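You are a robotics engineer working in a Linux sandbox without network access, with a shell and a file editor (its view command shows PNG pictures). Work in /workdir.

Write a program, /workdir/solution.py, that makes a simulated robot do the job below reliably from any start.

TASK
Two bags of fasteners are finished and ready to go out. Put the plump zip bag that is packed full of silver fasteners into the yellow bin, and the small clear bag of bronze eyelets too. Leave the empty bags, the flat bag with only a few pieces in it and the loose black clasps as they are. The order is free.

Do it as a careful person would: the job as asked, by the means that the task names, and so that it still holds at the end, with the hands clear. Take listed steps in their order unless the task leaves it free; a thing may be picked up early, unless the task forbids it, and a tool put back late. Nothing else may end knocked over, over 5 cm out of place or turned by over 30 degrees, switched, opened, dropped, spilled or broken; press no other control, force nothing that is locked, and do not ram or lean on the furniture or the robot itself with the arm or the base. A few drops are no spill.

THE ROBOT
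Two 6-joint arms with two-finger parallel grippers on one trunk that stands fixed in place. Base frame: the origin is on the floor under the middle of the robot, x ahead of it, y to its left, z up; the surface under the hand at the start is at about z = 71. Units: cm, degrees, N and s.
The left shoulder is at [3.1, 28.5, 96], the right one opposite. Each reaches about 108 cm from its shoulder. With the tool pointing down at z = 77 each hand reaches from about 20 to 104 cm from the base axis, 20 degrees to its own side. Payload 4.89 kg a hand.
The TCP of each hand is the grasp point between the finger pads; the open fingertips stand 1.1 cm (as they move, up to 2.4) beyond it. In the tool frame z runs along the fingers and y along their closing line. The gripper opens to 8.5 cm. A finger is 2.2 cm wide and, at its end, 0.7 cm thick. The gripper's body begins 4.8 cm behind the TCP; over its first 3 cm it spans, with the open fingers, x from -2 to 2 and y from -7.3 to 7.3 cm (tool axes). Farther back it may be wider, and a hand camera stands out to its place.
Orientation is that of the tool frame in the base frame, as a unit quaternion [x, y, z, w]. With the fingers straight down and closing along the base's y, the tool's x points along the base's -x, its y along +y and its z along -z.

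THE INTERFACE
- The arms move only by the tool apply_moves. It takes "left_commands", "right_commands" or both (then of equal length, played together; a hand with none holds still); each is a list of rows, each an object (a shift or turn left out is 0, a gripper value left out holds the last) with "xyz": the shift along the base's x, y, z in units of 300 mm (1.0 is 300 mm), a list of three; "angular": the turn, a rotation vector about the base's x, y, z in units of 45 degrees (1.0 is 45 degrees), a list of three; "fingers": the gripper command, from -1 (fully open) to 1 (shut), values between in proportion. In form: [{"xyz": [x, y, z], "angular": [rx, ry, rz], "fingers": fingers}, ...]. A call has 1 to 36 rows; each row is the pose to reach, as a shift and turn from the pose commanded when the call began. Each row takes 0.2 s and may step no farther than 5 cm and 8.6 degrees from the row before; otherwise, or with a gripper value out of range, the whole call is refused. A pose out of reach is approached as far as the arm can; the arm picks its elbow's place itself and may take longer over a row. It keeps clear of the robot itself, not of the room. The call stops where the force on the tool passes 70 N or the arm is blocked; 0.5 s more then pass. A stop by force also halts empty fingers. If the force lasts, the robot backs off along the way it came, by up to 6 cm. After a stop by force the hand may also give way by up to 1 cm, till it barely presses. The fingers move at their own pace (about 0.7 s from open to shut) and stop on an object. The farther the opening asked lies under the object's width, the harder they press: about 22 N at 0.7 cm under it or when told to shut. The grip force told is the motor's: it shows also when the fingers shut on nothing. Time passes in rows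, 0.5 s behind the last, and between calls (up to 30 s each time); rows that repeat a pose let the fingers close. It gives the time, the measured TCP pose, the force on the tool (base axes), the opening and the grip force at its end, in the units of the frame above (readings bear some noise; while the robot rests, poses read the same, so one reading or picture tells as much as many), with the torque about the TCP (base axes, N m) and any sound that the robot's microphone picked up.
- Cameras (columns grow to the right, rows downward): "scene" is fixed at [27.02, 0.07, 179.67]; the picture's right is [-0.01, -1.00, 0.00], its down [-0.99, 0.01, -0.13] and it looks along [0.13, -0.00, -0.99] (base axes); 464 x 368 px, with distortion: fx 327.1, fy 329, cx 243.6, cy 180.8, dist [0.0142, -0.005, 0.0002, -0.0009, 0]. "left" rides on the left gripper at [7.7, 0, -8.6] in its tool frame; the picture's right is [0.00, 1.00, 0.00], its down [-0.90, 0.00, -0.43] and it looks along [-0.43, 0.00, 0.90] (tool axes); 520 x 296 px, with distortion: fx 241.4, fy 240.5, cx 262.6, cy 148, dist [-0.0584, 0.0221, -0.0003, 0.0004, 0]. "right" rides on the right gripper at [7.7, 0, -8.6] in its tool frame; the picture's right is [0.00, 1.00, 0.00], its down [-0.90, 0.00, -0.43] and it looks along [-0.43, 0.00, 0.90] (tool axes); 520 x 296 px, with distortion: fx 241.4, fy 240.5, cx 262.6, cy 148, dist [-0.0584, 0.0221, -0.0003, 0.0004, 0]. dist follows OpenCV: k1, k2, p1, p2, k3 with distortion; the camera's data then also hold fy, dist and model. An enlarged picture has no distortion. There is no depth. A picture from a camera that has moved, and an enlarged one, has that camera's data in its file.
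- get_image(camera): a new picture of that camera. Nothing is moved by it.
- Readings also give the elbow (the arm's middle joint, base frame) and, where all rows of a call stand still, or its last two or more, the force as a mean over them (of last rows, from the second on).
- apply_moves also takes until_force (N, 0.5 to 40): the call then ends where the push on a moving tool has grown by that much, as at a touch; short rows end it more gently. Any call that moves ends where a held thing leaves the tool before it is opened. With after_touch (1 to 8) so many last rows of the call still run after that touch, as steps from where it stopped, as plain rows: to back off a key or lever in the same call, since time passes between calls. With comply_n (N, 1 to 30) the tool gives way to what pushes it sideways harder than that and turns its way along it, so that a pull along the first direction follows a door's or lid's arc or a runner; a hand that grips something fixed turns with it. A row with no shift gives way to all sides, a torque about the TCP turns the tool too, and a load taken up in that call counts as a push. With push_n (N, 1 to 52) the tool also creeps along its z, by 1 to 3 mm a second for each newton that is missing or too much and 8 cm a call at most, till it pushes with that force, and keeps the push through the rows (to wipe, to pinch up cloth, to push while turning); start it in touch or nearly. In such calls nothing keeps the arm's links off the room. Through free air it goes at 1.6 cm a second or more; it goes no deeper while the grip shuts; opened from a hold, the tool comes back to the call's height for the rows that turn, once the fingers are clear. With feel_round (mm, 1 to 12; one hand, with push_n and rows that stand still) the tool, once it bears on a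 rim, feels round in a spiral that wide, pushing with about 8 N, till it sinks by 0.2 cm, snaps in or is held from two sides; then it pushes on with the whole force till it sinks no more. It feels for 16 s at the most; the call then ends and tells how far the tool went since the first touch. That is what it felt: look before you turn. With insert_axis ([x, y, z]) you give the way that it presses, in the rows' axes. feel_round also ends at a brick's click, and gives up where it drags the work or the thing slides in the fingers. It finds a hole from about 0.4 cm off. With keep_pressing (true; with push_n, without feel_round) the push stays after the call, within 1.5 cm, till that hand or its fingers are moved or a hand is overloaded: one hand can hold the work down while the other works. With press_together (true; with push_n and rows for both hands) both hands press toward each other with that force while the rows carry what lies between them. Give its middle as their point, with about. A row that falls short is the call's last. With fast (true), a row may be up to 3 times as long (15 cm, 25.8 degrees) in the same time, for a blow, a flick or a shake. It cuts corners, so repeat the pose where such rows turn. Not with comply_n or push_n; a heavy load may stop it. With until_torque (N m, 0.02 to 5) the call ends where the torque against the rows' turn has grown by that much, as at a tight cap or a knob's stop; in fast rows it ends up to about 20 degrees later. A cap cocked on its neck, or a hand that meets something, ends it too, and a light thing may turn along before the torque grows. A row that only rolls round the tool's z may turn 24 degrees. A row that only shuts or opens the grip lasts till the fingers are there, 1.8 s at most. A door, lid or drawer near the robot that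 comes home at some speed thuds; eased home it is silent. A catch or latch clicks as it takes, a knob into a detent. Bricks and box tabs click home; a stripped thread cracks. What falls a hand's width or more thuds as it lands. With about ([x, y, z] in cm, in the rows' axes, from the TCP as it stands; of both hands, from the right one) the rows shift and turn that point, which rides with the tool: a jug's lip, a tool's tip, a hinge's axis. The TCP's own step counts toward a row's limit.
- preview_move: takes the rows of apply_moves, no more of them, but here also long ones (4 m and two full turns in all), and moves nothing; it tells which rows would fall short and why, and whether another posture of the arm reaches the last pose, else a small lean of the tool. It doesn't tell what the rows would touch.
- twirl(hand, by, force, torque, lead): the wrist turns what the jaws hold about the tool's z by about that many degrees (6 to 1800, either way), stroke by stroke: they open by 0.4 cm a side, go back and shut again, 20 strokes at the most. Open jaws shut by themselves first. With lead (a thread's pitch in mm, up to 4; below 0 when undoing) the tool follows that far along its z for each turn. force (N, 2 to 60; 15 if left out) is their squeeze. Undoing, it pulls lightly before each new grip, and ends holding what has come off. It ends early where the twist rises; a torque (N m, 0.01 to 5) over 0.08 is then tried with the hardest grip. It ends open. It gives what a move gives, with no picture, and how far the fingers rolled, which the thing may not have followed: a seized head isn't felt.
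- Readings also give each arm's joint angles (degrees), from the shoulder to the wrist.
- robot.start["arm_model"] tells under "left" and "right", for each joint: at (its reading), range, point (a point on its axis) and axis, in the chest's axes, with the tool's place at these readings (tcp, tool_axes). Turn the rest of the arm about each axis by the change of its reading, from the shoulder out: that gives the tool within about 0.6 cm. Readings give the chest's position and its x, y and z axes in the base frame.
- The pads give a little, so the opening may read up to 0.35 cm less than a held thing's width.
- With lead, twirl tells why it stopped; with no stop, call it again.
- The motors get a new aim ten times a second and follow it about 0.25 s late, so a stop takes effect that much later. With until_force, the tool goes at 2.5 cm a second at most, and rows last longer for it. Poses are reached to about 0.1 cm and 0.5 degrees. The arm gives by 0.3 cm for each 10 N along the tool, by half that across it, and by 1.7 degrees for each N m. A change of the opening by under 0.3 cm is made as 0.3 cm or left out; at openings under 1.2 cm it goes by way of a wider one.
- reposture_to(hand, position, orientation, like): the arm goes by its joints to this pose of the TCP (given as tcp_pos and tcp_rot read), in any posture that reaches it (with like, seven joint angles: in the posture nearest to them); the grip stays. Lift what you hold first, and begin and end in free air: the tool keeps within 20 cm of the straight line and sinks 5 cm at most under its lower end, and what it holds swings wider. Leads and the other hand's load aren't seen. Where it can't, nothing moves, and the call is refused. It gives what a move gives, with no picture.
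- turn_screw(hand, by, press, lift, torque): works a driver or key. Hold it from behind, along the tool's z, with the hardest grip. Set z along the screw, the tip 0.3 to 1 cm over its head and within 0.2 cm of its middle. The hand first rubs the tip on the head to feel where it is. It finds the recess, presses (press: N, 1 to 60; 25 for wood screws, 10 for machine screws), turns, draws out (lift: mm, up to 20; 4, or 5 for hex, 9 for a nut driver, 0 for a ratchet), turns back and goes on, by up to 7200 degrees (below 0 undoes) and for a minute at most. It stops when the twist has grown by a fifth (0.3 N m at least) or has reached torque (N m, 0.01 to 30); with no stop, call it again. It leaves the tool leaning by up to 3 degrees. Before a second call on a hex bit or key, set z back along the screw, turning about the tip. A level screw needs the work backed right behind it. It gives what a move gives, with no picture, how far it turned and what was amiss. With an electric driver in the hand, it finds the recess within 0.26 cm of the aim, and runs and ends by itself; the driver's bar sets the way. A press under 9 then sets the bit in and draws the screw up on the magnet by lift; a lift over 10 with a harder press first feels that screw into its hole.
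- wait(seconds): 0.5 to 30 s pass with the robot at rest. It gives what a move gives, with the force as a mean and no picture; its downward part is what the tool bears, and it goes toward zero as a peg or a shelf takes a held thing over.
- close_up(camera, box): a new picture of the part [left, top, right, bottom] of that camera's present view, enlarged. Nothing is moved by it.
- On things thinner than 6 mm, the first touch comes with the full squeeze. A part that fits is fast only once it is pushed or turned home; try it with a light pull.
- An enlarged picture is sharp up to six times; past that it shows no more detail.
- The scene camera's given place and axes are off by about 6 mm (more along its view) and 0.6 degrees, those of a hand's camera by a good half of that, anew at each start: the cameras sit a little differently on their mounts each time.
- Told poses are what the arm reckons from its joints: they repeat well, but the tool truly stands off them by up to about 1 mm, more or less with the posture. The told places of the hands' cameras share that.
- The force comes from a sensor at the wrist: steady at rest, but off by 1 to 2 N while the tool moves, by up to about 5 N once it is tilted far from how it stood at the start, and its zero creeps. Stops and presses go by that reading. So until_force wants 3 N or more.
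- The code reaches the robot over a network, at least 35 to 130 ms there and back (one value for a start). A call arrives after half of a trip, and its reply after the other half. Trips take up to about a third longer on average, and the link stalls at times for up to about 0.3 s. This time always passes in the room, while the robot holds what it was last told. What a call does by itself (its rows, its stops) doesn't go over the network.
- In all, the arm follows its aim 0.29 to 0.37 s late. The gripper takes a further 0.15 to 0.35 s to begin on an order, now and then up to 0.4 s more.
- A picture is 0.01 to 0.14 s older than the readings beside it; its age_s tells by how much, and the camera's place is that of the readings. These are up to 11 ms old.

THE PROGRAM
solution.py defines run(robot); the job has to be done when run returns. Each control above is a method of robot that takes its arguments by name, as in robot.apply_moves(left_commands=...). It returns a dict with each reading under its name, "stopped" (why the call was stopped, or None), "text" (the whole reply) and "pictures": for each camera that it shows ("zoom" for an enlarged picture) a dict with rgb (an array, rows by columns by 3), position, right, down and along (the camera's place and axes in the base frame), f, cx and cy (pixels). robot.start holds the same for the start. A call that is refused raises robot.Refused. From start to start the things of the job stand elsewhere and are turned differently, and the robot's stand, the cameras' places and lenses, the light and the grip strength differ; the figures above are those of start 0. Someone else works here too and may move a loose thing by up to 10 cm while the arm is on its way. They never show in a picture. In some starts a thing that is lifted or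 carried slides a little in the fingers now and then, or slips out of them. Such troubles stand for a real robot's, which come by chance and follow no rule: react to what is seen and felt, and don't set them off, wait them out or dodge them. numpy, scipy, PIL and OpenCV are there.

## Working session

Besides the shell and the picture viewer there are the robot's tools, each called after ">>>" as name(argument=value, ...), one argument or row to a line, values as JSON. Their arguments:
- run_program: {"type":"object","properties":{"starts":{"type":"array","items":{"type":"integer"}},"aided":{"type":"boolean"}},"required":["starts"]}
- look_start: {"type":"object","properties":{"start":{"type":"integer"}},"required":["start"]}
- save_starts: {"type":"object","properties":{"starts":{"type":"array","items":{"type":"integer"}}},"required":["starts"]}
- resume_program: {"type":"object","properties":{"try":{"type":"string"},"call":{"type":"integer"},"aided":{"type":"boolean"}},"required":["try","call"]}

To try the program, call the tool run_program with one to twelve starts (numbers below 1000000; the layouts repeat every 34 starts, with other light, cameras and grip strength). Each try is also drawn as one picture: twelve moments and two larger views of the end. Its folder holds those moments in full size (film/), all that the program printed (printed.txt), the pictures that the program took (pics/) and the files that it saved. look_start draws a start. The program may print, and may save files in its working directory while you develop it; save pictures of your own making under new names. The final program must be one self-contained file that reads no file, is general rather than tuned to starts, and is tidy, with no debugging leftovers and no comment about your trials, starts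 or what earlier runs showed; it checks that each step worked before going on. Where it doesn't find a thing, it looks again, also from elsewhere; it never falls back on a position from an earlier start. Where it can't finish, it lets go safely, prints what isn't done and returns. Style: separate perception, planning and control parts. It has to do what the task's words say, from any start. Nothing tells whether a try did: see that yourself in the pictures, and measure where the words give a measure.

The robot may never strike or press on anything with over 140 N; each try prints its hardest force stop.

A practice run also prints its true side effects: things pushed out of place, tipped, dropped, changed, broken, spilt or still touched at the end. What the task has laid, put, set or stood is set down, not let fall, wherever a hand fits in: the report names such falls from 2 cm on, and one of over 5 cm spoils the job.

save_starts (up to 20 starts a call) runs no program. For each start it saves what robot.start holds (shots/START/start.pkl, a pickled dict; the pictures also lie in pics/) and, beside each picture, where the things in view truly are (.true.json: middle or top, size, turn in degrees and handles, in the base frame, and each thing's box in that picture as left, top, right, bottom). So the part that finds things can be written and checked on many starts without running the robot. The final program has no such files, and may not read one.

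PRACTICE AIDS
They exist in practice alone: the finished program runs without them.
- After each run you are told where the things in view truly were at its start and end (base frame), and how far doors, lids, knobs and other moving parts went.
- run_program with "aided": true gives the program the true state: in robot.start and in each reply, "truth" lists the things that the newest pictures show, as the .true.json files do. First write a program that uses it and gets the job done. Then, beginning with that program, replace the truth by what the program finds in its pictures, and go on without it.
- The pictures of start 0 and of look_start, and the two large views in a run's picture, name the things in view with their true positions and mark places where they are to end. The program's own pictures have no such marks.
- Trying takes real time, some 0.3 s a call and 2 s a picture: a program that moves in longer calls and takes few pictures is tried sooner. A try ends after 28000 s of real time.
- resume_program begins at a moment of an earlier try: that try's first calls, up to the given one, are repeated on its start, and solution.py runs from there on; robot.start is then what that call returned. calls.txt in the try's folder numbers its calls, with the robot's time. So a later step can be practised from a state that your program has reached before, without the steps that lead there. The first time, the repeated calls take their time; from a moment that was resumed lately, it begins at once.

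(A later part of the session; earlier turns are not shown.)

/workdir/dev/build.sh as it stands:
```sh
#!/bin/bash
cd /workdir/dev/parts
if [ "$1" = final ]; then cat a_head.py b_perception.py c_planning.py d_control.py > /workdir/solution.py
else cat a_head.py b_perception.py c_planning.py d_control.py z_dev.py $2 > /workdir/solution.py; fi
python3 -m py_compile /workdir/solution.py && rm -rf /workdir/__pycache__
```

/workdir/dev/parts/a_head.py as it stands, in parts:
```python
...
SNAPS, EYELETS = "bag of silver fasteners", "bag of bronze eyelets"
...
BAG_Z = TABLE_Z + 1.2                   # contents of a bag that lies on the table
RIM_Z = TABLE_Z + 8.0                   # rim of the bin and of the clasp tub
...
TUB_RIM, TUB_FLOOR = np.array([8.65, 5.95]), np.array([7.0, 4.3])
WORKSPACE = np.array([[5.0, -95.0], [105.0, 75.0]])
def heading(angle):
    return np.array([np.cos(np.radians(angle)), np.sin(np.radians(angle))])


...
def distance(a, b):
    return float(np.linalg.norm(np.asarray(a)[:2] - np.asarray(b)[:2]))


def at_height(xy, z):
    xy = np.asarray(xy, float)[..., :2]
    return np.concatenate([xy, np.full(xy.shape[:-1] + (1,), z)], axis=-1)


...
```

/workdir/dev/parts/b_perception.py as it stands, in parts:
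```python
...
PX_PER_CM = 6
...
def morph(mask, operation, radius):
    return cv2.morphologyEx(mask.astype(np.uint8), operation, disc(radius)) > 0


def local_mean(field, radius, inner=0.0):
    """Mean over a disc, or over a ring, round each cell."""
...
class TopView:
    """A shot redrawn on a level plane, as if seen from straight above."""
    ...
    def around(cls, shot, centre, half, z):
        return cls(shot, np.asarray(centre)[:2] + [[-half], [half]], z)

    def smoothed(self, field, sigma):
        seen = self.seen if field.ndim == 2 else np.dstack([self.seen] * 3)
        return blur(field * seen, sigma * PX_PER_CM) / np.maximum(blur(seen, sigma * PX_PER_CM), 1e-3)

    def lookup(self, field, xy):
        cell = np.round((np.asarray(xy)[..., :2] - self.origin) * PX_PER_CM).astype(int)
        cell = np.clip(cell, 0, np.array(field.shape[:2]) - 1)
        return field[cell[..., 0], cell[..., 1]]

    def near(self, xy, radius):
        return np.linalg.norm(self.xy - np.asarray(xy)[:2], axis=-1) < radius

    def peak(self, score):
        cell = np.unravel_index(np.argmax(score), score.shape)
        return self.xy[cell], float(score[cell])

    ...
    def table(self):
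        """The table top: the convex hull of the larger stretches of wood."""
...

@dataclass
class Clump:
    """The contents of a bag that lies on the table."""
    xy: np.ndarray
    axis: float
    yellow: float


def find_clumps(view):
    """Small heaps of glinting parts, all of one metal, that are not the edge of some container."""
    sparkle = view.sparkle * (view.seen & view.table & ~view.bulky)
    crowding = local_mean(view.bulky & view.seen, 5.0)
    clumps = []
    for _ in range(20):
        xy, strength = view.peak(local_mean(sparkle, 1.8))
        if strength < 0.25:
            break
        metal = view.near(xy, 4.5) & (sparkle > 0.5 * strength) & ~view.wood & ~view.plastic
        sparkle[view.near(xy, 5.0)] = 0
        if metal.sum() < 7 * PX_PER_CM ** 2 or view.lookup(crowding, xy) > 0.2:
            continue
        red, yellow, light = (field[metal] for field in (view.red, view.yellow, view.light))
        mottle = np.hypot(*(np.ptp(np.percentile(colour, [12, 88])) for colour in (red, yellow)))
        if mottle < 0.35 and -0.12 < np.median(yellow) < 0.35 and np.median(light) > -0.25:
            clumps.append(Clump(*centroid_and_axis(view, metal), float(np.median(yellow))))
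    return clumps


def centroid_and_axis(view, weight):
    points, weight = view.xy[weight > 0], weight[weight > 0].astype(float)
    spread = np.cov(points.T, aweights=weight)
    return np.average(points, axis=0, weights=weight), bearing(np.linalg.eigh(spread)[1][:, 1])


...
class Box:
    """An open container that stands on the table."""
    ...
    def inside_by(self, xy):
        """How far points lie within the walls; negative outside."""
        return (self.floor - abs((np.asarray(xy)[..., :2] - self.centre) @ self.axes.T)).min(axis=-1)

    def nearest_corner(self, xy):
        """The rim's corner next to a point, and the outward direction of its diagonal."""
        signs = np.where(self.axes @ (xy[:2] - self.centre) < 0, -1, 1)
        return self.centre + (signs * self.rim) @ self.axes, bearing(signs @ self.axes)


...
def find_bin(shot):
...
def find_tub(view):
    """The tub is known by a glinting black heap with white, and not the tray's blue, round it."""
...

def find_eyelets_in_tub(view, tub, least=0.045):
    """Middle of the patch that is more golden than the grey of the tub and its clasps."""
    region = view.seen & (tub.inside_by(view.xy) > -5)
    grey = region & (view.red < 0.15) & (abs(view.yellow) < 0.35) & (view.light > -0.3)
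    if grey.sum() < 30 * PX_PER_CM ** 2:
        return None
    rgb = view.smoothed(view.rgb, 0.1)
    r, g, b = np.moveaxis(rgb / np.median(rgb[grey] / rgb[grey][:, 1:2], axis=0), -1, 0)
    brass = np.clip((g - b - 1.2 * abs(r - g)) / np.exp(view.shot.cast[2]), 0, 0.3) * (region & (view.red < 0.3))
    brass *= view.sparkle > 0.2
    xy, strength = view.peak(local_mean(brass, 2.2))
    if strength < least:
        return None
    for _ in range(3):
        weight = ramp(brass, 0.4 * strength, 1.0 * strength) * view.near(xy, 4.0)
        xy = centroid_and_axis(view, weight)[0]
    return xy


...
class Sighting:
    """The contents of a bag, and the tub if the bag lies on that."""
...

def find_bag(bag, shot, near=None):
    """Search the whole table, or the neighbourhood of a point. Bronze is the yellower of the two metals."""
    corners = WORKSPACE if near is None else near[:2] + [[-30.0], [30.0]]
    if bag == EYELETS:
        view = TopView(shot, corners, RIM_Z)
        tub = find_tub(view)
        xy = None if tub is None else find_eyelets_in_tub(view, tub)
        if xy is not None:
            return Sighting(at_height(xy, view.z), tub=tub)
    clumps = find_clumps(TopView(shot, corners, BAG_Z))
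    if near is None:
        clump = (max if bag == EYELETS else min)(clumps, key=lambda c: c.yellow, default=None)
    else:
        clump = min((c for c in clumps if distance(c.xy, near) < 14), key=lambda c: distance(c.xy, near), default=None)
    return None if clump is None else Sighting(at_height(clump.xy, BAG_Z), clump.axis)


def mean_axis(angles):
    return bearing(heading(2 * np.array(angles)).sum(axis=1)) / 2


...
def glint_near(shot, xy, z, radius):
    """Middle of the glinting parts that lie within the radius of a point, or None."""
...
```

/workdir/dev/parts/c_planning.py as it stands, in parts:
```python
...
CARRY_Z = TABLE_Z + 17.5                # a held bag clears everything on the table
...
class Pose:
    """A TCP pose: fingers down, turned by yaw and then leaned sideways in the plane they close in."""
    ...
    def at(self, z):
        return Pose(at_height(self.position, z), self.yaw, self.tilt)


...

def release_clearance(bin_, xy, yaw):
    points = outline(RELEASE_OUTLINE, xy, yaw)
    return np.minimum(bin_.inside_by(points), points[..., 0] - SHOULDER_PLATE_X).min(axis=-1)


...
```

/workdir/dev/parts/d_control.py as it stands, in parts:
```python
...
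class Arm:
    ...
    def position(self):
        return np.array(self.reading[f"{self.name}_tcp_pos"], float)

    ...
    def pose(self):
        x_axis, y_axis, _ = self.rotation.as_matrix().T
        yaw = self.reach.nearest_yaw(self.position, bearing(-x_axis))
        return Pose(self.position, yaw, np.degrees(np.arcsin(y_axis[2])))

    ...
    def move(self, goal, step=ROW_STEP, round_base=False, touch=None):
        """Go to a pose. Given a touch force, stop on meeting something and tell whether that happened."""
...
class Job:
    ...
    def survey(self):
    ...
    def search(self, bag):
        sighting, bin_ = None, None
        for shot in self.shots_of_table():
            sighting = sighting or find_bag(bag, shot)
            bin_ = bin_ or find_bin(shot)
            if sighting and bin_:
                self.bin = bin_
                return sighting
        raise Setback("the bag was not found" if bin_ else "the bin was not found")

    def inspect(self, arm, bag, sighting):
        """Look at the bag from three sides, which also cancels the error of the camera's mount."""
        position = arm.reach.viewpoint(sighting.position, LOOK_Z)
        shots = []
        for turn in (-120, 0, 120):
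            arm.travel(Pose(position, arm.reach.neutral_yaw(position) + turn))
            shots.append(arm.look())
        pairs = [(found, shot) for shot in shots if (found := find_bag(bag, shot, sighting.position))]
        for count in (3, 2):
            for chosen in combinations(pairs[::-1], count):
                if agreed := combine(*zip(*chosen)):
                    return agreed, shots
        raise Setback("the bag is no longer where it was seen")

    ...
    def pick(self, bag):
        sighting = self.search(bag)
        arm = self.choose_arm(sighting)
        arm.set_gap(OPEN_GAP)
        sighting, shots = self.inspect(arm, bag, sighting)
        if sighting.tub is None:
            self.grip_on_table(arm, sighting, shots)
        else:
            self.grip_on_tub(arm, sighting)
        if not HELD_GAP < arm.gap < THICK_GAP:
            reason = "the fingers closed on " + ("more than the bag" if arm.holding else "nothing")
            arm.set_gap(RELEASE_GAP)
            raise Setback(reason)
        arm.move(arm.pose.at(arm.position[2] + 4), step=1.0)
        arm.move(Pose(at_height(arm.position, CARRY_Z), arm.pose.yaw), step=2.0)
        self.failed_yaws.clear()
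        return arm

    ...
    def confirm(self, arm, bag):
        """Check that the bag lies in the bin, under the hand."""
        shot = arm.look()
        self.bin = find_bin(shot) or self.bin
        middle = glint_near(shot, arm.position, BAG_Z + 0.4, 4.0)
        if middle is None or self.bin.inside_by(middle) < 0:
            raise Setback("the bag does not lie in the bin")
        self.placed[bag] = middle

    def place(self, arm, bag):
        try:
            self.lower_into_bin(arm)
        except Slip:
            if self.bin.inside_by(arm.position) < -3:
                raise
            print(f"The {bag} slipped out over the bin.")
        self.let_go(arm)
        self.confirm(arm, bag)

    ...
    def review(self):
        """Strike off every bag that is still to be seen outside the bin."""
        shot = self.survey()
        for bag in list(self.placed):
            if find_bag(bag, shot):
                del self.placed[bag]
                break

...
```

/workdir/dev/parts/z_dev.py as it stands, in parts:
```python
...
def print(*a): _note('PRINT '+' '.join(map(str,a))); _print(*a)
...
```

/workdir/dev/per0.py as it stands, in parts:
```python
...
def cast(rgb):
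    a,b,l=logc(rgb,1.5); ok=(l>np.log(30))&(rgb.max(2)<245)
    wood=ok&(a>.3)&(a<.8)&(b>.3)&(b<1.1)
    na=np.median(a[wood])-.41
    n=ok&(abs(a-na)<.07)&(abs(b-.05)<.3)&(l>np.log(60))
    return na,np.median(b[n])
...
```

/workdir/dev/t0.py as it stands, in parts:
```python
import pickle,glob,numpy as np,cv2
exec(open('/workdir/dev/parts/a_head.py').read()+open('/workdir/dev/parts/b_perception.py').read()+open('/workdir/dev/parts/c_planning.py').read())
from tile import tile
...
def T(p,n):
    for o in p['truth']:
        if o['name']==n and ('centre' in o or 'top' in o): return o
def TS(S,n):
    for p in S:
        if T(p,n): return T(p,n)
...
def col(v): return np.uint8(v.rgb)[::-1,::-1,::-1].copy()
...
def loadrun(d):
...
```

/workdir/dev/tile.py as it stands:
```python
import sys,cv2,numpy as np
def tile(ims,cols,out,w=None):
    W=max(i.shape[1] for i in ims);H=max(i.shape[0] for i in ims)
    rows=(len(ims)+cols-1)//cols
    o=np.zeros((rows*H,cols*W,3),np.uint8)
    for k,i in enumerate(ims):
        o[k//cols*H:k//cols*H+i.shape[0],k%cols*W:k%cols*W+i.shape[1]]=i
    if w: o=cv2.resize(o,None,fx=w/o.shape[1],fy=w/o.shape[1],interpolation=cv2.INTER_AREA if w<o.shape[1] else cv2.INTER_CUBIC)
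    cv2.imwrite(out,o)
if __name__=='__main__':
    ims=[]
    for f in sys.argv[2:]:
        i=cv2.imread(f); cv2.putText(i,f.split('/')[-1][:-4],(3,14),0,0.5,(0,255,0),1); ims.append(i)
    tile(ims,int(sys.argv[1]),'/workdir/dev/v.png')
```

>>> run_program(
  starts=[21,22,23,24,25,26],
  aided=true,
)

```text
start 21: the program ran to its end; ended at 454 s after 253 calls; force stops 0; side effects: spilled 32 ml or g; something was spilt; picture: runs/019_start21/film.png
truly, at the start (base frame, cm): filled snap bag middle [53.8, 9.9, 71.9], turned 106.0 degrees; dispatch bin top [31.0, 16.8, 71.4], turned 28.0 degrees; bronze eyelet bag middle [71.1, -15.2, 79.6], turned -170.0 degrees; clasp tub middle [64.5, -16.0, 75.0], turned 130.0 degrees; snap stud middle [67.0, 34.9, 71.6], turned 55.0 degrees; part-filled zip bag middle [67.3, 35.0, 71.6]; snap tray middle [62.7, 40.0, 73.5], turned 132.0 degrees; snap socket middle [68.2, 34.1, 71.6], turned 15.0 degrees; snap socket middle [66.6, 36.1, 71.6], turned 95.0 degrees; snap socket middle [68.1, 35.6, 71.6], turned -65.0 degrees; snap stud middle [69.2, 34.9, 71.6], turned -105.0 degrees; snap stud middle [67.7, 36.9, 71.6], turned -25.0 degrees; snap stud middle [69.2, 36.4, 71.6], turned 175.0 degrees; snap socket middle [70.3, 35.6, 71.6], turned 135.0 degrees; snap socket middle [68.7, 37.7, 71.6], turned -145.0 degrees; navy thread cone middle [50.5, -10.2, 76.6], turned 135.0 degrees
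truly, at the end (base frame, cm): filled snap bag middle [31.9, 13.7, 72.4]; dispatch bin top [31.0, 16.8, 71.4], turned 28.0 degrees; bronze eyelet bag middle [68.2, -13.9, 73.8]
Setback: the bag slipped out of the fingers
Setback: the bag was not found
Setback: the bag is no longer where it was seen
Setback: the bag was not found
Setback: the bag was not found
Setback: the bag is no longer where it was seen
Setback: the bag was not found
The bag of silver fasteners is in the bin.
Not done: the bag of bronze eyelets is not in the bin.

start 22: the program ran to its end; ended at 506 s after 275 calls; force stops 0; side effects: spilled 14 ml or g; something was spilt; picture: runs/019_start22/film.png
truly, at the start (base frame, cm): filled snap bag middle [59.7, 1.5, 71.9], turned 60.0 degrees; dispatch bin top [30.3, 17.6, 71.4], turned -86.0 degrees; bronze eyelet bag middle [78.1, -22.3, 79.6], turned -170.0 degrees; navy thread cone middle [57.5, -17.3, 76.6], turned 135.0 degrees; clasp tub middle [71.6, -23.1, 75.0], turned 130.0 degrees; stray snap socket middle [56.4, 29.5, 71.2], turned 135.0 degrees; snap tray middle [69.7, 33.0, 73.5], turned 132.0 degrees; dished antique brass button middle [46.1, 30.6, 71.3], turned 155.0 degrees; pearl-faced button middle [46.8, 32.6, 71.3], turned -105.0 degrees; small button middle [53.0, 39.0, 71.2], turned -101.0 degrees; bright brass button middle [44.7, 27.9, 71.3], turned -165.0 degrees; small button middle [51.7, 39.7, 71.2], turned -132.0 degrees; small button middle [52.9, 40.5, 71.2], turned -70.0 degrees; small button middle [50.2, 39.3, 71.2], turned 135.0 degrees; flat antique brass button middle [43.9, 29.7, 71.3], turned 135.0 degrees; snap socket middle [73.7, 29.1, 71.6], turned 95.0 degrees
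truly, at the end (base frame, cm): filled snap bag middle [33.4, 18.6, 72.5]; dispatch bin top [30.4, 17.7, 71.4], turned -86.0 degrees; bronze eyelet bag middle [72.0, -22.5, 73.2]
Setback: the bag slipped out of the fingers
Setback: the bag was not found
Setback: the bag was not found
Setback: the bag was not found
Setback: the bag was not found
Setback: the bag was not found
Setback: the bag was not found
The bag of silver fasteners is in the bin.
Not done: the bag of bronze eyelets is not in the bin.

start 23: the program ran to its end; ended at 574 s after 297 calls; force stops 0; side effects: none; picture: runs/019_start23/film.png
truly, at the start (base frame, cm): filled snap bag middle [48.0, -5.0, 71.9], turned -15.0 degrees; dispatch bin top [28.9, 12.9, 71.4], turned -162.0 degrees; bronze eyelet bag middle [71.1, -22.3, 79.6], turned -170.0 degrees; clasp tub middle [64.5, -23.1, 75.0], turned 130.0 degrees; navy thread cone middle [50.5, -17.3, 76.6], turned 135.0 degrees; empty zip bag middle [70.5, 9.4, 73.1]; empty zip bag middle [69.0, 5.0, 73.0]; empty zip bag middle [71.4, 5.0, 72.7]; empty zip bag middle [72.2, 8.3, 72.3]; empty zip bag middle [72.9, 10.7, 72.3]; steel ruler middle [84.0, -40.9, 71.0], turned -163.0 degrees; empty zip bag middle [72.3, 2.8, 72.7]; snap socket middle [68.2, 27.0, 71.6], turned 15.0 degrees; snap stud middle [67.0, 27.8, 71.6], turned 55.0 degrees; part-filled zip bag middle [67.3, 28.0, 71.6]; empty zip bag middle [75.5, 9.2, 72.3]
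truly, at the end (base frame, cm): filled snap bag middle [29.5, 10.6, 72.4]; dispatch bin top [28.9, 12.9, 71.4], turned -162.0 degrees; bronze eyelet bag middle [69.7, -22.8, 74.9]
Setback: the bag slipped out of the fingers
Setback: the bag is no longer where it was seen
Setback: the bag is no longer where it was seen
Setback: the bag is no longer where it was seen
Setback: the bag is no longer where it was seen
Setback: the bag is no longer where it was seen
Setback: the bag was not found
The bag of silver fasteners is in the bin.
Not done: the bag of bronze eyelets is not in the bin.

start 24: the program ran to its end; ended at 294 s after 159 calls; force stops 0; side effects: none; picture: runs/019_start24/film.png
truly, at the start (base frame, cm): filled snap bag middle [43.4, -9.3, 71.9], turned 178.0 degrees; dispatch bin top [32.4, 12.8, 71.4], turned -40.0 degrees; bronze eyelet bag middle [71.1, -22.3, 79.6], turned -170.0 degrees; snap socket middle [68.2, 27.0, 71.6], turned 15.0 degrees; snap stud middle [67.0, 27.8, 71.6], turned 55.0 degrees; part-filled zip bag middle [67.3, 28.0, 71.6]; snap stud middle [69.2, 27.8, 71.6], turned -105.0 degrees; snap socket middle [68.1, 28.5, 71.6], turned -65.0 degrees; snap socket middle [70.3, 28.6, 71.6], turned 135.0 degrees; snap socket middle [66.6, 29.1, 71.6], turned 95.0 degrees; snap stud middle [69.2, 29.4, 71.6], turned 175.0 degrees; snap stud middle [67.7, 29.8, 71.6], turned -25.0 degrees; snap socket middle [68.7, 30.6, 71.6], turned -145.0 degrees; snap tray middle [62.6, 33.0, 73.5], turned 132.0 degrees; clasp tub middle [64.5, -23.1, 75.0], turned 130.0 degrees; empty zip bag middle [70.5, 9.4, 73.1]
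truly, at the end (base frame, cm): filled snap bag middle [30.8, 9.6, 72.4]; dispatch bin top [32.4, 12.8, 71.4], turned -40.0 degrees; bronze eyelet bag middle [34.1, 14.3, 72.7]
Setback: the bag is not between the fingers
Setback: the bag slipped out of the fingers
The bag of silver fasteners is in the bin.
The bag of bronze eyelets is in the bin.

start 25: the program ran to its end; ended at 484 s after 279 calls; force stops 0; side effects: none; picture: runs/019_start25/film.png
truly, at the start (base frame, cm): filled snap bag middle [46.3, -2.5, 71.9], turned 126.0 degrees; dispatch bin top [25.5, 18.7, 71.4], turned 0.0 degrees; bronze eyelet bag middle [74.6, -18.8, 79.6], turned -170.0 degrees; clasp tub middle [68.0, -19.6, 75.0], turned 130.0 degrees; navy thread cone middle [54.0, -13.8, 76.6], turned 135.0 degrees; snap tray middle [66.2, 36.5, 73.5], turned 132.0 degrees; snap stud middle [70.6, 31.3, 71.6], turned 55.0 degrees; part-filled zip bag middle [70.8, 31.5, 71.6]; snap socket middle [71.7, 30.5, 71.6], turned 15.0 degrees; snap socket middle [70.1, 32.6, 71.6], turned 95.0 degrees; snap socket middle [71.7, 32.1, 71.6], turned -65.0 degrees; snap stud middle [72.7, 31.3, 71.6], turned -105.0 degrees; snap stud middle [71.2, 33.4, 71.6], turned -25.0 degrees; snap stud middle [72.7, 32.9, 71.6], turned 175.0 degrees; snap socket middle [73.8, 32.1, 71.6], turned 135.0 degrees; snap socket middle [72.3, 34.1, 71.6], turned -145.0 degrees
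truly, at the end (base frame, cm): filled snap bag middle [26.2, 15.0, 72.4]; dispatch bin top [25.5, 18.7, 71.4], turned 0.0 degrees; bronze eyelet bag middle [25.3, 21.6, 72.6]
Setback: the bag slipped out of the fingers
Setback: the bag was not found
Setback: the bag is no longer where it was seen
Setback: the bag is no longer where it was seen
Setback: the bag was not found
Setback: the bag is no longer where it was seen
Setback: the bag is no longer where it was seen
The bag of silver fasteners is in the bin.
Not done: the bag of bronze eyelets is not in the bin.

start 26: the program ran to its end; ended at 215 s after 123 calls; force stops 0; side effects: none; picture: runs/019_start26/film.png
truly, at the start (base frame, cm): filled snap bag middle [45.3, -8.0, 71.9], turned 174.0 degrees; dispatch bin top [31.5, 10.5, 71.4], turned -70.0 degrees; bronze eyelet bag middle [78.1, -22.3, 79.6], turned -170.0 degrees; empty zip bag middle [77.5, 9.4, 73.1]; snap stud middle [74.1, 27.8, 71.6], turned 55.0 degrees; stray snap socket middle [56.4, 29.5, 71.2], turned 135.0 degrees; part-filled zip bag middle [74.4, 28.0, 71.6]; snap socket middle [75.2, 27.0, 71.6], turned 15.0 degrees; snap tray middle [69.7, 33.0, 73.5], turned 132.0 degrees; snap socket middle [73.7, 29.1, 71.6], turned 95.0 degrees; snap socket middle [75.2, 28.5, 71.6], turned -65.0 degrees; empty zip bag middle [76.0, 5.0, 73.0]; snap stud middle [76.3, 27.8, 71.6], turned -105.0 degrees; snap stud middle [74.7, 29.8, 71.6], turned -25.0 degrees; snap stud middle [76.2, 29.4, 71.6], turned 175.0 degrees; empty zip bag middle [80.0, 10.6, 72.3]
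truly, at the end (base frame, cm): filled snap bag middle [33.9, 10.9, 72.4]; dispatch bin top [31.5, 10.5, 71.4], turned -70.0 degrees; bronze eyelet bag middle [26.6, 10.3, 72.4]
Setback: the bag is not between the fingers
The bag of bronze eyelets slipped out over the bin.
The bag of silver fasteners is in the bin.
The bag of bronze eyelets is in the bin.
```

```bash
cd /workdir/dev; grep -A14 INJECTED ../runs/019_start25/log.txt | cut -c1-170;  grep -B4 INJECTED ../runs/019_start25/log.txt | cut -c1-170; cat > v17.py <<'EOF'
from t0 import *
ims=[]
for s in (21,22,23):
    S,L=loadrun(f'../runs/019_start{s}'); c=np.array(TS(S,'clasp tub')['centre'])
    sc=[(p,sh) for p,sh in L if p['tag']=='scene' and sh.enlarged]
    hs=[(p,sh) for p,sh in L if p['tag']=='hand' and p['n']>sc[2][0]['n'] and distance(p['tcp'],c)<14]
    for p,sh in sc[2:3]+hs[:3]:
        ims.append(cv2.resize(col(TopView.around(sh,c,14,76.)),None,fx=2.2,fy=2.2,interpolation=cv2.INTER_CUBIC))
    while len(ims)%4: ims.append(ims[-1]*0)
tile(ims,4,'v.png')
EOF
python3 v17.py
```

```text
INJECTED DROP
34 t66 r [35.0, 1.1, 88.5] F[0.0, -0.2, -0.2] g2.06  <snap [34.9, 0.3, 72.0] >
35 t69 r [35.0, 1.1, 88.5] F[-0.1, -0.1, -0.2] g0.0 
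PRINT Setback: the bag slipped out of the fingers
36 t75 r [29.9, -84.6, 101.7] F[0.0, -0.1, -1.0] g0.0 
37 t77 r [6.0, -90.0, 105.0] F[0.4, 0.0, -0.6] g0.0 
38 pic scene
   find_bag -> Sighting([35.1, 2.0, 72.2] 108.93 None)
   find_bin -> Box([26.6, 18.7] 90.00 0.81)
48 t84 r [5.9, -90.0, 105.0] F[-0.2, 0.3, -0.6] g8.5 
49 t89 r [53.4, -21.5, 98.7] F[0.1, -0.3, -0.5] g8.5 
50 t91 r [35.2, 1.9, 97.1] F[0.1, -0.3, -0.5] g8.5 
51 pic right
52 t95 r [35.2, 1.9, 97.0] F[0.5, -0.1, -0.6] g8.5 
53 pic right
31 t62 r [47.0, -2.2, 88.5] F[-0.1, -0.1, -1.5] g0.59  <snap [46.6, -2.6, 86.8] >
   plan_releases -> [Pose([26.7, 15.8, 88.5] -45.50 0.00) Pose([26.7, 14.8, 88.5] -90.50 0.00)]
   plan_route -> [35.0, 1.0]
33 t64 r [35.0, 1.1, 88.5] F[-0.3, 0.1, -0.5] g0.59  <snap [35.0, 0.5, 86.8] >
INJECTED DROP
```

View /workdir/dev/v.png

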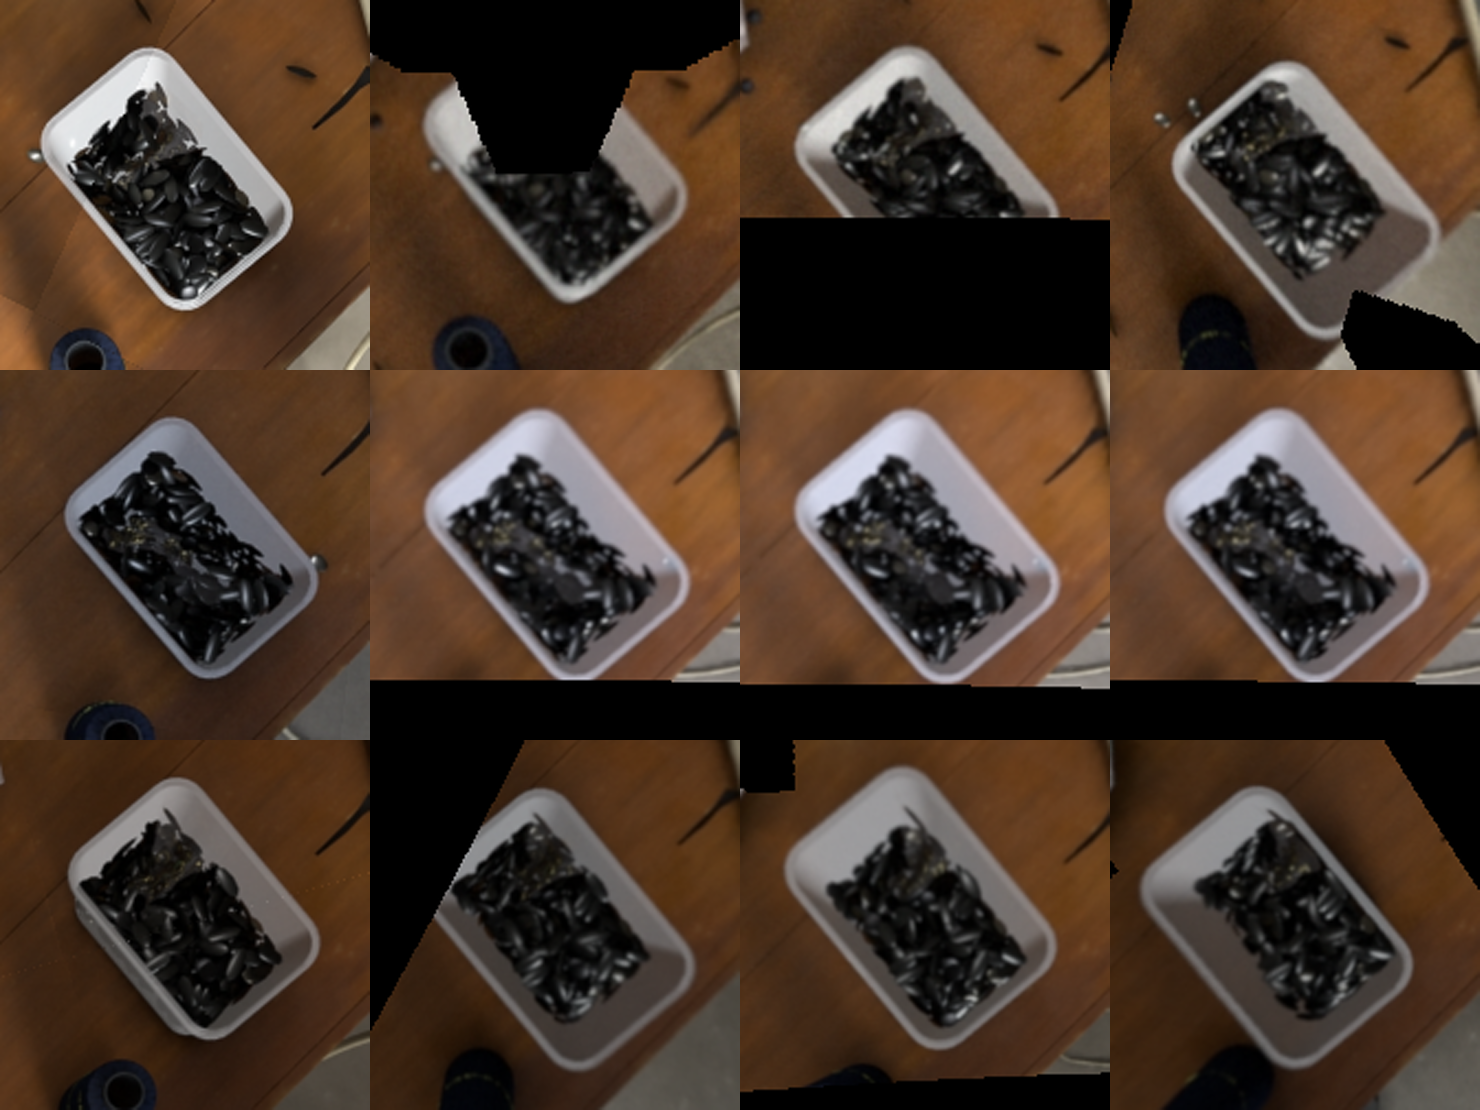

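```bash
cd /workdir/runs; grep -n "PRINT\|find_bag\|combine\|glint\|eyelets_near\|pic scene" 019_start25/log.txt | sed -n 12,62p | cut -c1-130; cd ../dev; cat > v18.py <<'EOF'
from t0 import *
S,L=loadrun('../runs/019_start25'); c=np.array(TS(S,'clasp tub')['centre'])
sc=[(p,sh) for p,sh in L if p['tag']=='scene' and sh.enlarged]
ims=[]
for p,sh in sc[2:6]:
    print(p['n'],find_bag(SNAPS,sh),find_bag(EYELETS,sh))
    ims.append(cv2.resize(col(TopView.around(sh,c,14,79.)),None,fx=2.2,fy=2.2,interpolation=cv2.INTER_CUBIC))
tile(ims,4,'v.png')
EOF
python3 v18.py
```

```text
52:   find_bag -> Sighting([35.0, 0.3, 72.2] 99.63 None)
53:   find_bag -> Sighting([34.7, 1.5, 72.2] 111.82 None)
54:   combine -> Sighting([34.7, 1.2, 71.0] -72.93 None)
61:   glint_near -> [34.6, 1.9]
83:   glint_near -> [25.9, 15.7]
86:80 pic scene
87:   find_bag -> Sighting([74.5, -16.3, 79.0] 0.00 Box([68.4, -19.7] 38.10 0.77))
97:   find_bag -> Sighting([73.7, -17.0, 79.0] 0.00 Box([68.1, -19.7] 38.80 0.60))
98:   find_bag -> Sighting([74.3, -16.6, 79.0] 0.00 Box([68.9, -19.2] 40.40 0.49))
99:   find_bag -> Sighting([73.7, -17.0, 79.0] 0.00 Box([67.9, -19.3] 40.80 0.58))
100:   combine -> Sighting([73.9, -16.8, 79.8] 0.00 Box([68.3, -19.4] 40.00 0.00))
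107:   eyelets_near -> True
130:   glint_near -> [26.4, 23.5]
133:123 pic scene
134:   find_bag -> None
135:   find_bag -> Sighting([72.0, -15.6, 79.0] 0.00 Box([68.3, -19.7] 37.80 0.87))
136:133 pic scene
137:   find_bag -> None
141:   find_bag -> None
144:   find_bag -> None
147:   find_bag -> None
150:   find_bag -> None
153:   find_bag -> None
156:   find_bag -> None
162:   find_bag -> None
165:   find_bag -> None
168:   find_bag -> None
171:PRINT Setback: the bag was not found
172:166 pic scene
173:   find_bag -> Sighting([72.0, -15.7, 79.0] 0.00 Box([68.3, -19.7] 37.80 0.87))
183:   find_bag -> None
184:   find_bag -> None
185:   find_bag -> None
186:PRINT Setback: the bag is no longer where it was seen
189:186 pic scene
190:   find_bag -> Sighting([72.1, -15.7, 79.0] 0.00 Box([68.3, -19.7] 37.80 0.87))
200:   find_bag -> None
201:   find_bag -> None
202:   find_bag -> None
203:PRINT Setback: the bag is no longer where it was seen
206:206 pic scene
207:   find_bag -> None
211:   find_bag -> None
214:   find_bag -> None
217:   find_bag -> None
220:   find_bag -> None
223:   find_bag -> None
226:   find_bag -> None
232:   find_bag -> None
235:   find_bag -> None
238:   find_bag -> None
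80 None Sighting(position=array([ 74.45000869, -16.31033453,  79.        ]), axis=0.0, tub=Box(centre=array([ 68.41666667, -19.70833333]), yaw=np.float64(38.1), rim=array([8.65, 5.95]), floor=array([7. , 4.3]), quality=0.7658990208919232))
123 None Sighting(position=array([ 72.04384629, -15.61881375,  79.        ]), axis=0.0, tub=Box(centre=array([ 68.33333333, -19.66666667]), yaw=np.float64(37.8), rim=array([8.65, 5.95]), floor=array([7. , 4.3]), quality=0.8709029618364114))
133 None None
166 None Sighting(position=array([ 72.03959771, -15.65027093,  79.        ]), axis=0.0, tub=Box(centre=array([ 68.33333333, -19.66666667]), yaw=np.float64(37.8), rim=array([8.65, 5.95]), floor=array([7. , 4.3]), quality=0.8712076705235702))
```

View /workdir/dev/v.png

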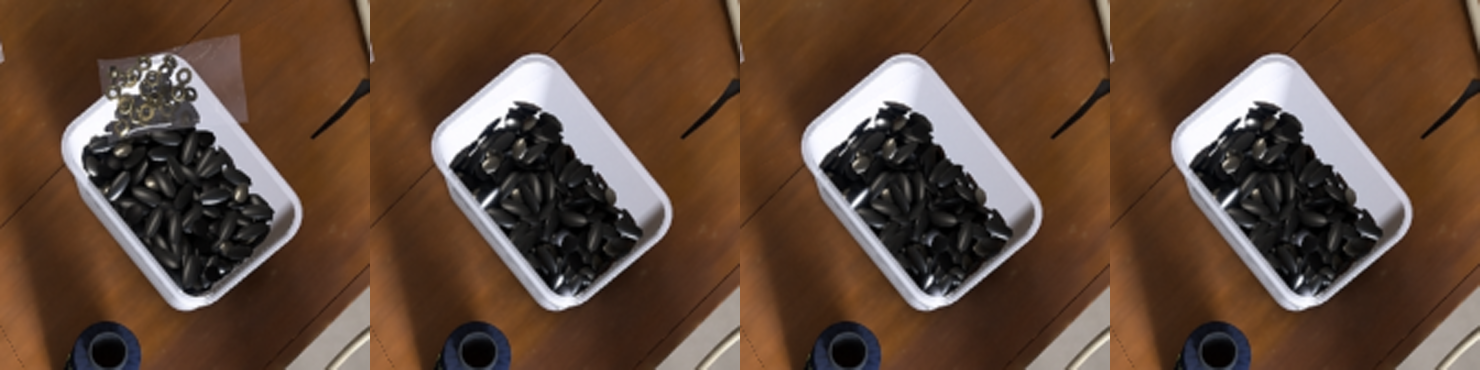

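```bash
cd /workdir/dev; cat > v19.py <<'EOF'
from t0 import *
import sys
from multiprocessing import Pool
def strength(view,tub):
    region = view.seen & (tub.inside_by(view.xy) > -5)
    grey = region & (view.red < 0.15) & (abs(view.yellow) < 0.35) & (view.light > -0.3)
    if grey.sum()<30*36: return -1
    rgb = view.smoothed(view.rgb, 0.1)
    r, g, b = np.moveaxis(rgb / np.median(rgb[grey] / rgb[grey][:, 1:2], axis=0), -1, 0)
    brass = np.clip((g - b - 1.2 * abs(r - g)) / np.exp(view.shot.cast[2]), 0, 0.3) * (region & (view.red < 0.3))
    brass *= view.sparkle > 0.2
    return view.peak(local_mean(brass, 2.2))[1]
def one(d):
    S,L=loadrun(d); t=TS(S,'clasp tub'); out=[]
    e0=TS(S,'bronze eyelet bag')['centre']
    if t is None: t={'centre':np.array(e0)-[6.6,.8,0],'yaw':130}
    tub=Box(np.array(t['centre'][:2]),t['yaw']-90,TUB_RIM,TUB_FLOOR); e=e0
    for p,sh in L:
        if T(p,'bronze eyelet bag'): e=T(p,'bronze eyelet bag')['centre']
        st='rim' if np.linalg.norm(np.array(e)-e0)<1 else 'sunk' if distance(e,tub.centre)<9 else 'gone'
        if p['cam']=='scene':
            if not sh.enlarged: continue
            k='scene'
        elif distance(p['tcp'],tub.centre)<12 and p['gap']>7: k='hand' if p['tcp'][2]>90 else 'low'
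        else: continue
        out.append((k,st,strength(TopView.around(sh,tub.centre,22,RIM_Z+.5*(k=='low')),tub)))
    return out
if __name__=='__main__':
    R=sum(Pool(2).map(one,sum([sorted(glob.glob('../runs/'+g)) for g in sys.argv[1:]],[])),[])
    for k in('scene','hand','low'):
        for st in('rim','sunk','gone'):
            x=[r[2] for r in R if r[:2]==(k,st)]
            if x: print(k,st,len(x),np.round(np.percentile(x,[0,5,25,50,75,95,100]),3))
EOF
time python3 v19.py '016_*' '017_*' '018_*' '019_*'
```

```text
scene rim 91 [0.081 0.084 0.109 0.132 0.145 0.166 0.177]
scene sunk 18 [0.011 0.011 0.016 0.027 0.031 0.034 0.034]
scene gone 33 [0.009 0.012 0.016 0.024 0.031 0.047 0.047]
hand rim 129 [0.091 0.097 0.109 0.126 0.147 0.181 0.193]
hand sunk 24 [0.01  0.011 0.015 0.024 0.031 0.044 0.048]
hand gone 16 [0.006 0.007 0.011 0.016 0.022 0.025 0.028]
low rim 43 [0.034 0.04  0.043 0.053 0.073 0.096 0.116]
real	0m15.003s
user	0m21.388s
sys	0m5.442s
```

```bash
cd /workdir/dev/parts; python3 - <<'EOF'
s=open('b_perception.py').read()
s=s.replace("least=0.045","least=0.062")
open('b_perception.py','w').write(s)
s=open('c_planning.py').read()
s=s.replace('''def release_clearance''','''def plan_lift(sighting, grasp):
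    """From the tub the way leads out sideways first: a bag that fell back in would throw clasps out."""
    poses = [grasp.at(grasp.position[2] + 2.5)]
    if sighting.tub is not None:
        outward = sighting.tub.nearest_corner(sighting.position)[1]
        poses.append(Pose(poses[0].position + at_height(7.5 * heading(outward), 1.5), grasp.yaw, grasp.tilt))
    return poses + [Pose(at_height(poses[-1].position, CARRY_Z), grasp.yaw)]


def release_clearance''')
open('c_planning.py','w').write(s)
s=open('d_control.py').read()
s=s.replace('''        arm.move(arm.pose.at(arm.position[2] + 4), step=1.0)
        arm.move(Pose(at_height(arm.position, CARRY_Z), arm.pose.yaw), step=2.0)
''','''        for pose in plan_lift(sighting, arm.pose):
            arm.move(pose, step=1.5)
''')
s=s.replace("glint_near(shot, arm.position, BAG_Z + 0.4, 4.0)","glint_near(shot, arm.position, BAG_Z + 0.4, 7.0)")
s=s.replace("if self.bin.inside_by(arm.position) < -3:","if self.bin.inside_by(arm.position) < -4:")
open('d_control.py','w').write(s)
EOF
cd ..; cat > v20.py <<'EOF'
from t0 import *
import sys
from multiprocessing import Pool
def feats(view):
    sparkle = view.sparkle * (view.seen & view.table & ~view.bulky)
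    crowding = local_mean(view.bulky & view.seen, 5.0)
    for _ in range(20):
        xy, strength = view.peak(local_mean(sparkle, 1.8))
        if strength < 0.2: break
        metal = view.near(xy, 4.5) & (sparkle > 0.5 * strength) & ~view.wood & ~view.plastic
        sparkle[view.near(xy, 5.0)] = 0
        if metal.sum() < 4*36: continue
        red, yellow, light = (field[metal] for field in (view.red, view.yellow, view.light))
        mottle = np.hypot(*(np.ptp(np.percentile(colour, [12, 88])) for colour in (red, yellow)))
        yield xy,[strength,metal.sum()/36,view.lookup(crowding, xy),mottle,np.median(yellow),np.median(light)]
def one(d):
    out=[];S,L=loadrun(d); last={}; b=TS(S,'dispatch bin'); b=b.get('centre',b.get('top'))
    for p,sh in L[:60]:
        for n in('filled snap bag','bronze eyelet bag'):
            if T(p,n): last[n]=T(p,n)['centre']
        if p['cam']=='scene' and not sh.enlarged: continue
        if p['cam']!='scene' and (p['tcp'][2]<95 or p['gap']<7): continue
        for xy,f in feats(TopView(sh,WORKSPACE,BAG_Z)):
            lab='-'
            for n,c in last.items():
                if distance(xy,c)<4 and c[2]<73.1 and distance(c,b)>11: lab=n[0]
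            out.append((lab,f,d[8:],p['n'],p['cam'],xy))
    return out
if __name__=='__main__':
    R=sum(Pool(2).map(one,sum([sorted(glob.glob('../runs/'+g)) for g in sys.argv[1:]],[])),[])
    pickle.dump(R,open('feat.pkl','wb'))
    for lab in 'fb':
        X=np.array([r[1] for r in R if r[0]==lab]); print(lab,len(X),'strength area crowd mottle yellow light'); print(np.round(np.percentile(X,[0,3,50,97,100],axis=0),2))
    def viol(f): return max((0.25-f[0])/.1,(7-f[1])/3,(f[2]-.2)/.1,(f[3]-.35)/.1,(-.12-f[4])/.1,(f[4]-.35)/.1,(-.25-f[5])/.2)
    F=sorted([r for r in R if r[0]=='-'],key=lambda r:viol(r[1])); print(len(F))
    for r in F[:14]: print(round(viol(r[1]),2),np.round(r[1],2).tolist(),r[2:5],np.round(r[5]))
EOF
time python3 v20.py '017_*' '018_*' '019_start2[456]'
```

```text
f 151 strength area crowd mottle yellow light
[[ 4.400e-01  1.697e+01 -0.000e+00  1.300e-01 -1.000e-02  1.600e-01]
 [ 4.600e-01  2.444e+01 -0.000e+00  1.500e-01  1.000e-02  2.600e-01]
 [ 6.900e-01  2.972e+01  0.000e+00  1.800e-01  8.000e-02  4.100e-01]
 [ 8.200e-01  3.308e+01  1.000e-02  2.300e-01  1.300e-01  5.300e-01]
 [ 8.400e-01  3.400e+01  1.800e-01  2.400e-01  1.600e-01  6.200e-01]]
b 4 strength area crowd mottle yellow light
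[[ 2.900e-01  2.031e+01 -0.000e+00  1.600e-01  1.000e-01  6.000e-02]
 [ 3.000e-01  2.036e+01 -0.000e+00  1.600e-01  1.000e-01  6.000e-02]
 [ 3.800e-01  2.136e+01  2.000e-02  1.800e-01  1.700e-01  7.000e-02]
 [ 4.600e-01  2.289e+01  1.400e-01  2.100e-01  1.700e-01  1.200e-01]
 [ 4.600e-01  2.300e+01  1.500e-01  2.100e-01  1.700e-01  1.200e-01]]
788
0.05 [0.25, 8.31, -0.0, 0.14, 0.0, 0.27] ('018_start189', 90, 'scene') [ 66. -31.]
0.13 [0.24, 12.11, 0.21, 0.13, -0.05, 1.05] ('019_start25', 272, 'right') [ 78. -20.]
0.15 [0.24, 10.42, 0.21, 0.15, -0.05, 1.11] ('019_start25', 179, 'right') [ 78. -20.]
0.15 [0.39, 16.39, 0.0, 0.36, 0.2, 0.17] ('018_start184', 119, 'scene') [32. 16.]
0.19 [0.23, 10.92, 0.18, 0.3, 0.09, 0.93] ('017_start149', 18, 'right') [102.   4.]
0.19 [0.23, 8.69, 0.2, 0.16, -0.05, 1.07] ('019_start25', 199, 'right') [ 78. -20.]
0.2 [0.23, 9.92, 0.2, 0.34, 0.24, 0.92] ('018_start173', 45, 'right') [102.   4.]
0.23 [0.23, 10.19, 0.19, 0.34, 0.25, 0.9] ('018_start173', 17, 'right') [102.   4.]
0.28 [0.22, 6.17, 0.22, 0.11, 0.09, 0.37] ('018_start178', 49, 'scene') [ 80. -21.]
0.28 [0.31, 10.39, 0.23, 0.11, -0.05, 0.54] ('018_start174', 90, 'scene') [ 54. -23.]
0.29 [0.25, 9.31, 0.23, 0.11, -0.03, 0.4] ('018_start176', 96, 'scene') [ 56. -19.]
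0.31 [0.22, 7.97, 0.2, 0.19, -0.04, 1.05] ('019_start25', 252, 'right') [ 78. -19.]
0.32 [0.46, 6.89, 0.23, 0.26, 0.12, 0.39] ('018_start173', 91, 'right') [ 76. -24.]
0.34 [0.23, 5.97, 0.23, 0.11, 0.09, 0.37] ('018_start178', 5, 'scene') [ 80. -21.]
real	1m41.825s
user	3m0.078s
sys	0m15.709s
```

```bash
cd /workdir/dev/parts; python3 - <<'EOF'
s=open('b_perception.py').read()
a=s.index("@dataclass\nclass Clump:"); b=s.index("def centroid_and_axis")
s=s[:a]+'''@dataclass
class Clump:
    """The contents of a bag that lies on the table."""
    xy: np.ndarray
    axis: float
    glint: float


def find_clumps(view):
    """Small heaps of glinting parts, all of one pale metal, that are not the edge of some container."""
    sparkle = view.sparkle * (view.seen & view.table & ~morph(view.bulky & view.seen, cv2.MORPH_DILATE, 1.2))
    crowding = local_mean(view.bulky & view.seen, 5.0)
    clumps = []
    for _ in range(20):
        xy, strength = view.peak(local_mean(sparkle, 1.8))
        if strength < 0.25:
            break
        metal = view.near(xy, 4.5) & (sparkle > 0.5 * strength) & ~view.wood & ~view.plastic
        sparkle[view.near(xy, 5.0)] = 0
        glint = strength * metal.sum() / PX_PER_CM ** 2
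        if glint < 3.0 or view.lookup(crowding, xy) > 0.25:
            continue
        red, yellow, light = (field[metal] for field in (view.red, view.yellow, view.light))
        mottle = np.hypot(*(np.ptp(np.percentile(colour, [12, 88])) for colour in (red, yellow)))
        if mottle < 0.33 and -0.12 < np.median(yellow) < 0.33 and -0.25 < np.median(light) < 0.8:
            clumps.append(Clump(*centroid_and_axis(view, metal), glint))
    return clumps


'''+s[b:]
a=s.index("def find_bag("); b=s.index("def mean_axis")
s=s[:a]+'''def find_bag(bag, shot, bin_, near=None):
    """A bag that is not in the bin yet: anywhere on the table, or in the neighbourhood of a point."""
    corners = WORKSPACE if near is None else near[:2] + [[-30.0], [30.0]]
    if bag == EYELETS:
        view = TopView(shot, corners, RIM_Z)
        tub = find_tub(view)
        xy = None if tub is None else find_eyelets_in_tub(view, tub)
        if xy is not None:
            return Sighting(at_height(xy, view.z), tub=tub)
    clumps = [clump for clump in find_clumps(TopView(shot, corners, BAG_Z))
              if (bin_ is None or bin_.inside_by(clump.xy) < -1.5) and (near is None or distance(clump.xy, near) < 14)]
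    clump = max(clumps, key=lambda c: c.glint, default=None)
    return None if clump is None else Sighting(at_height(clump.xy, BAG_Z), clump.axis)


'''+s[b:]
open('b_perception.py','w').write(s)
s=open('d_control.py').read()
s=s.replace('''            sighting = sighting or find_bag(bag, shot)
            bin_ = bin_ or find_bin(shot)
''','''            bin_ = bin_ or find_bin(shot)
            sighting = sighting or find_bag(bag, shot, bin_)
''')
s=s.replace("find_bag(bag, shot, sighting.position)","find_bag(bag, shot, self.bin, sighting.position)")
s=s.replace('''        """Strike off every bag that is still to be seen outside the bin."""
        shot = self.survey()
        for bag in list(self.placed):
            if find_bag(bag, shot):
''','''        """Strike off a bag that is still to be seen outside the bin."""
        shot = self.survey()
        self.bin = find_bin(shot) or self.bin
        for bag in self.placed:
            if find_bag(bag, shot, self.bin):
''')
open('d_control.py','w').write(s)
EOF
cd ..; python3 - <<'EOF'
s=open('v20.py').read()
s=s.replace("view.table & ~view.bulky)","view.table & ~morph(view.bulky & view.seen, cv2.MORPH_DILATE, 1.2))")
s=s.replace("(7-f[1])/3,(f[2]-.2)/.1,(f[3]-.35)/.1,(-.12-f[4])/.1,(f[4]-.35)/.1,(-.25-f[5])/.2","(3-f[1]*f[0])/2,(f[2]-.25)/.1,(f[3]-.33)/.1,(-.12-f[4])/.1,(f[4]-.33)/.1,(-.25-f[5])/.2,(f[5]-.8)/.2")
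s=s.replace("import sys","import sys; np.set_printoptions(suppress=True)").replace("F[:14]","F[:8]")
open('v20.py','w').write(s)
EOF
python3 v20.py '017_*' '018_*' '019_start2[456]'; ./build.sh
```

```text
f 151 strength area crowd mottle yellow light
[[ 0.44 12.67 -0.    0.13 -0.01  0.16]
 [ 0.46 24.44 -0.    0.15  0.01  0.26]
 [ 0.69 29.72  0.    0.18  0.08  0.41]
 [ 0.82 33.08  0.01  0.23  0.13  0.53]
 [ 0.84 34.    0.14  0.24  0.16  0.62]]
b 4 strength area crowd mottle yellow light
[[ 0.29 16.53 -0.    0.16  0.1   0.06]
 [ 0.3  16.87 -0.    0.16  0.1   0.06]
 [ 0.38 20.62  0.02  0.18  0.17  0.07]
 [ 0.46 22.33  0.1   0.21  0.18  0.13]
 [ 0.46 22.47  0.1   0.21  0.18  0.14]]
568
-1.14 [0.4, 14.69, 0.14, 0.12, 0.03, 0.29] ('018_start185', 89, 'scene') [ 68. -30.]
-0.83 [0.55, 13.86, 0.17, 0.2, 0.02, 0.3] ('019_start26', 113, 'scene') [ 71. -32.]
-0.71 [0.77, 18.28, 0.12, 0.2, -0.0, -0.11] ('018_start189', 90, 'scene') [ 68. -27.]
-0.61 [0.45, 10.64, 0.19, 0.1, -0.06, 0.48] ('017_start149', 91, 'scene') [ 68. -28.]
-0.39 [0.34, 11.22, 0.16, 0.11, -0.04, 0.53] ('018_start174', 90, 'scene') [ 60. -29.]
-0.33 [0.34, 10.89, 0.15, 0.07, -0.02, 0.38] ('018_start176', 96, 'scene') [ 63. -25.]
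-0.24 [0.3, 12.53, 0.18, 0.31, 0.22, 0.24] ('018_start184', 74, 'scene') [26. 22.]
-0.21 [0.46, 8.72, 0.23, 0.11, 0.03, 0.45] ('017_start141', 88, 'scene') [ 32. -66.]
```

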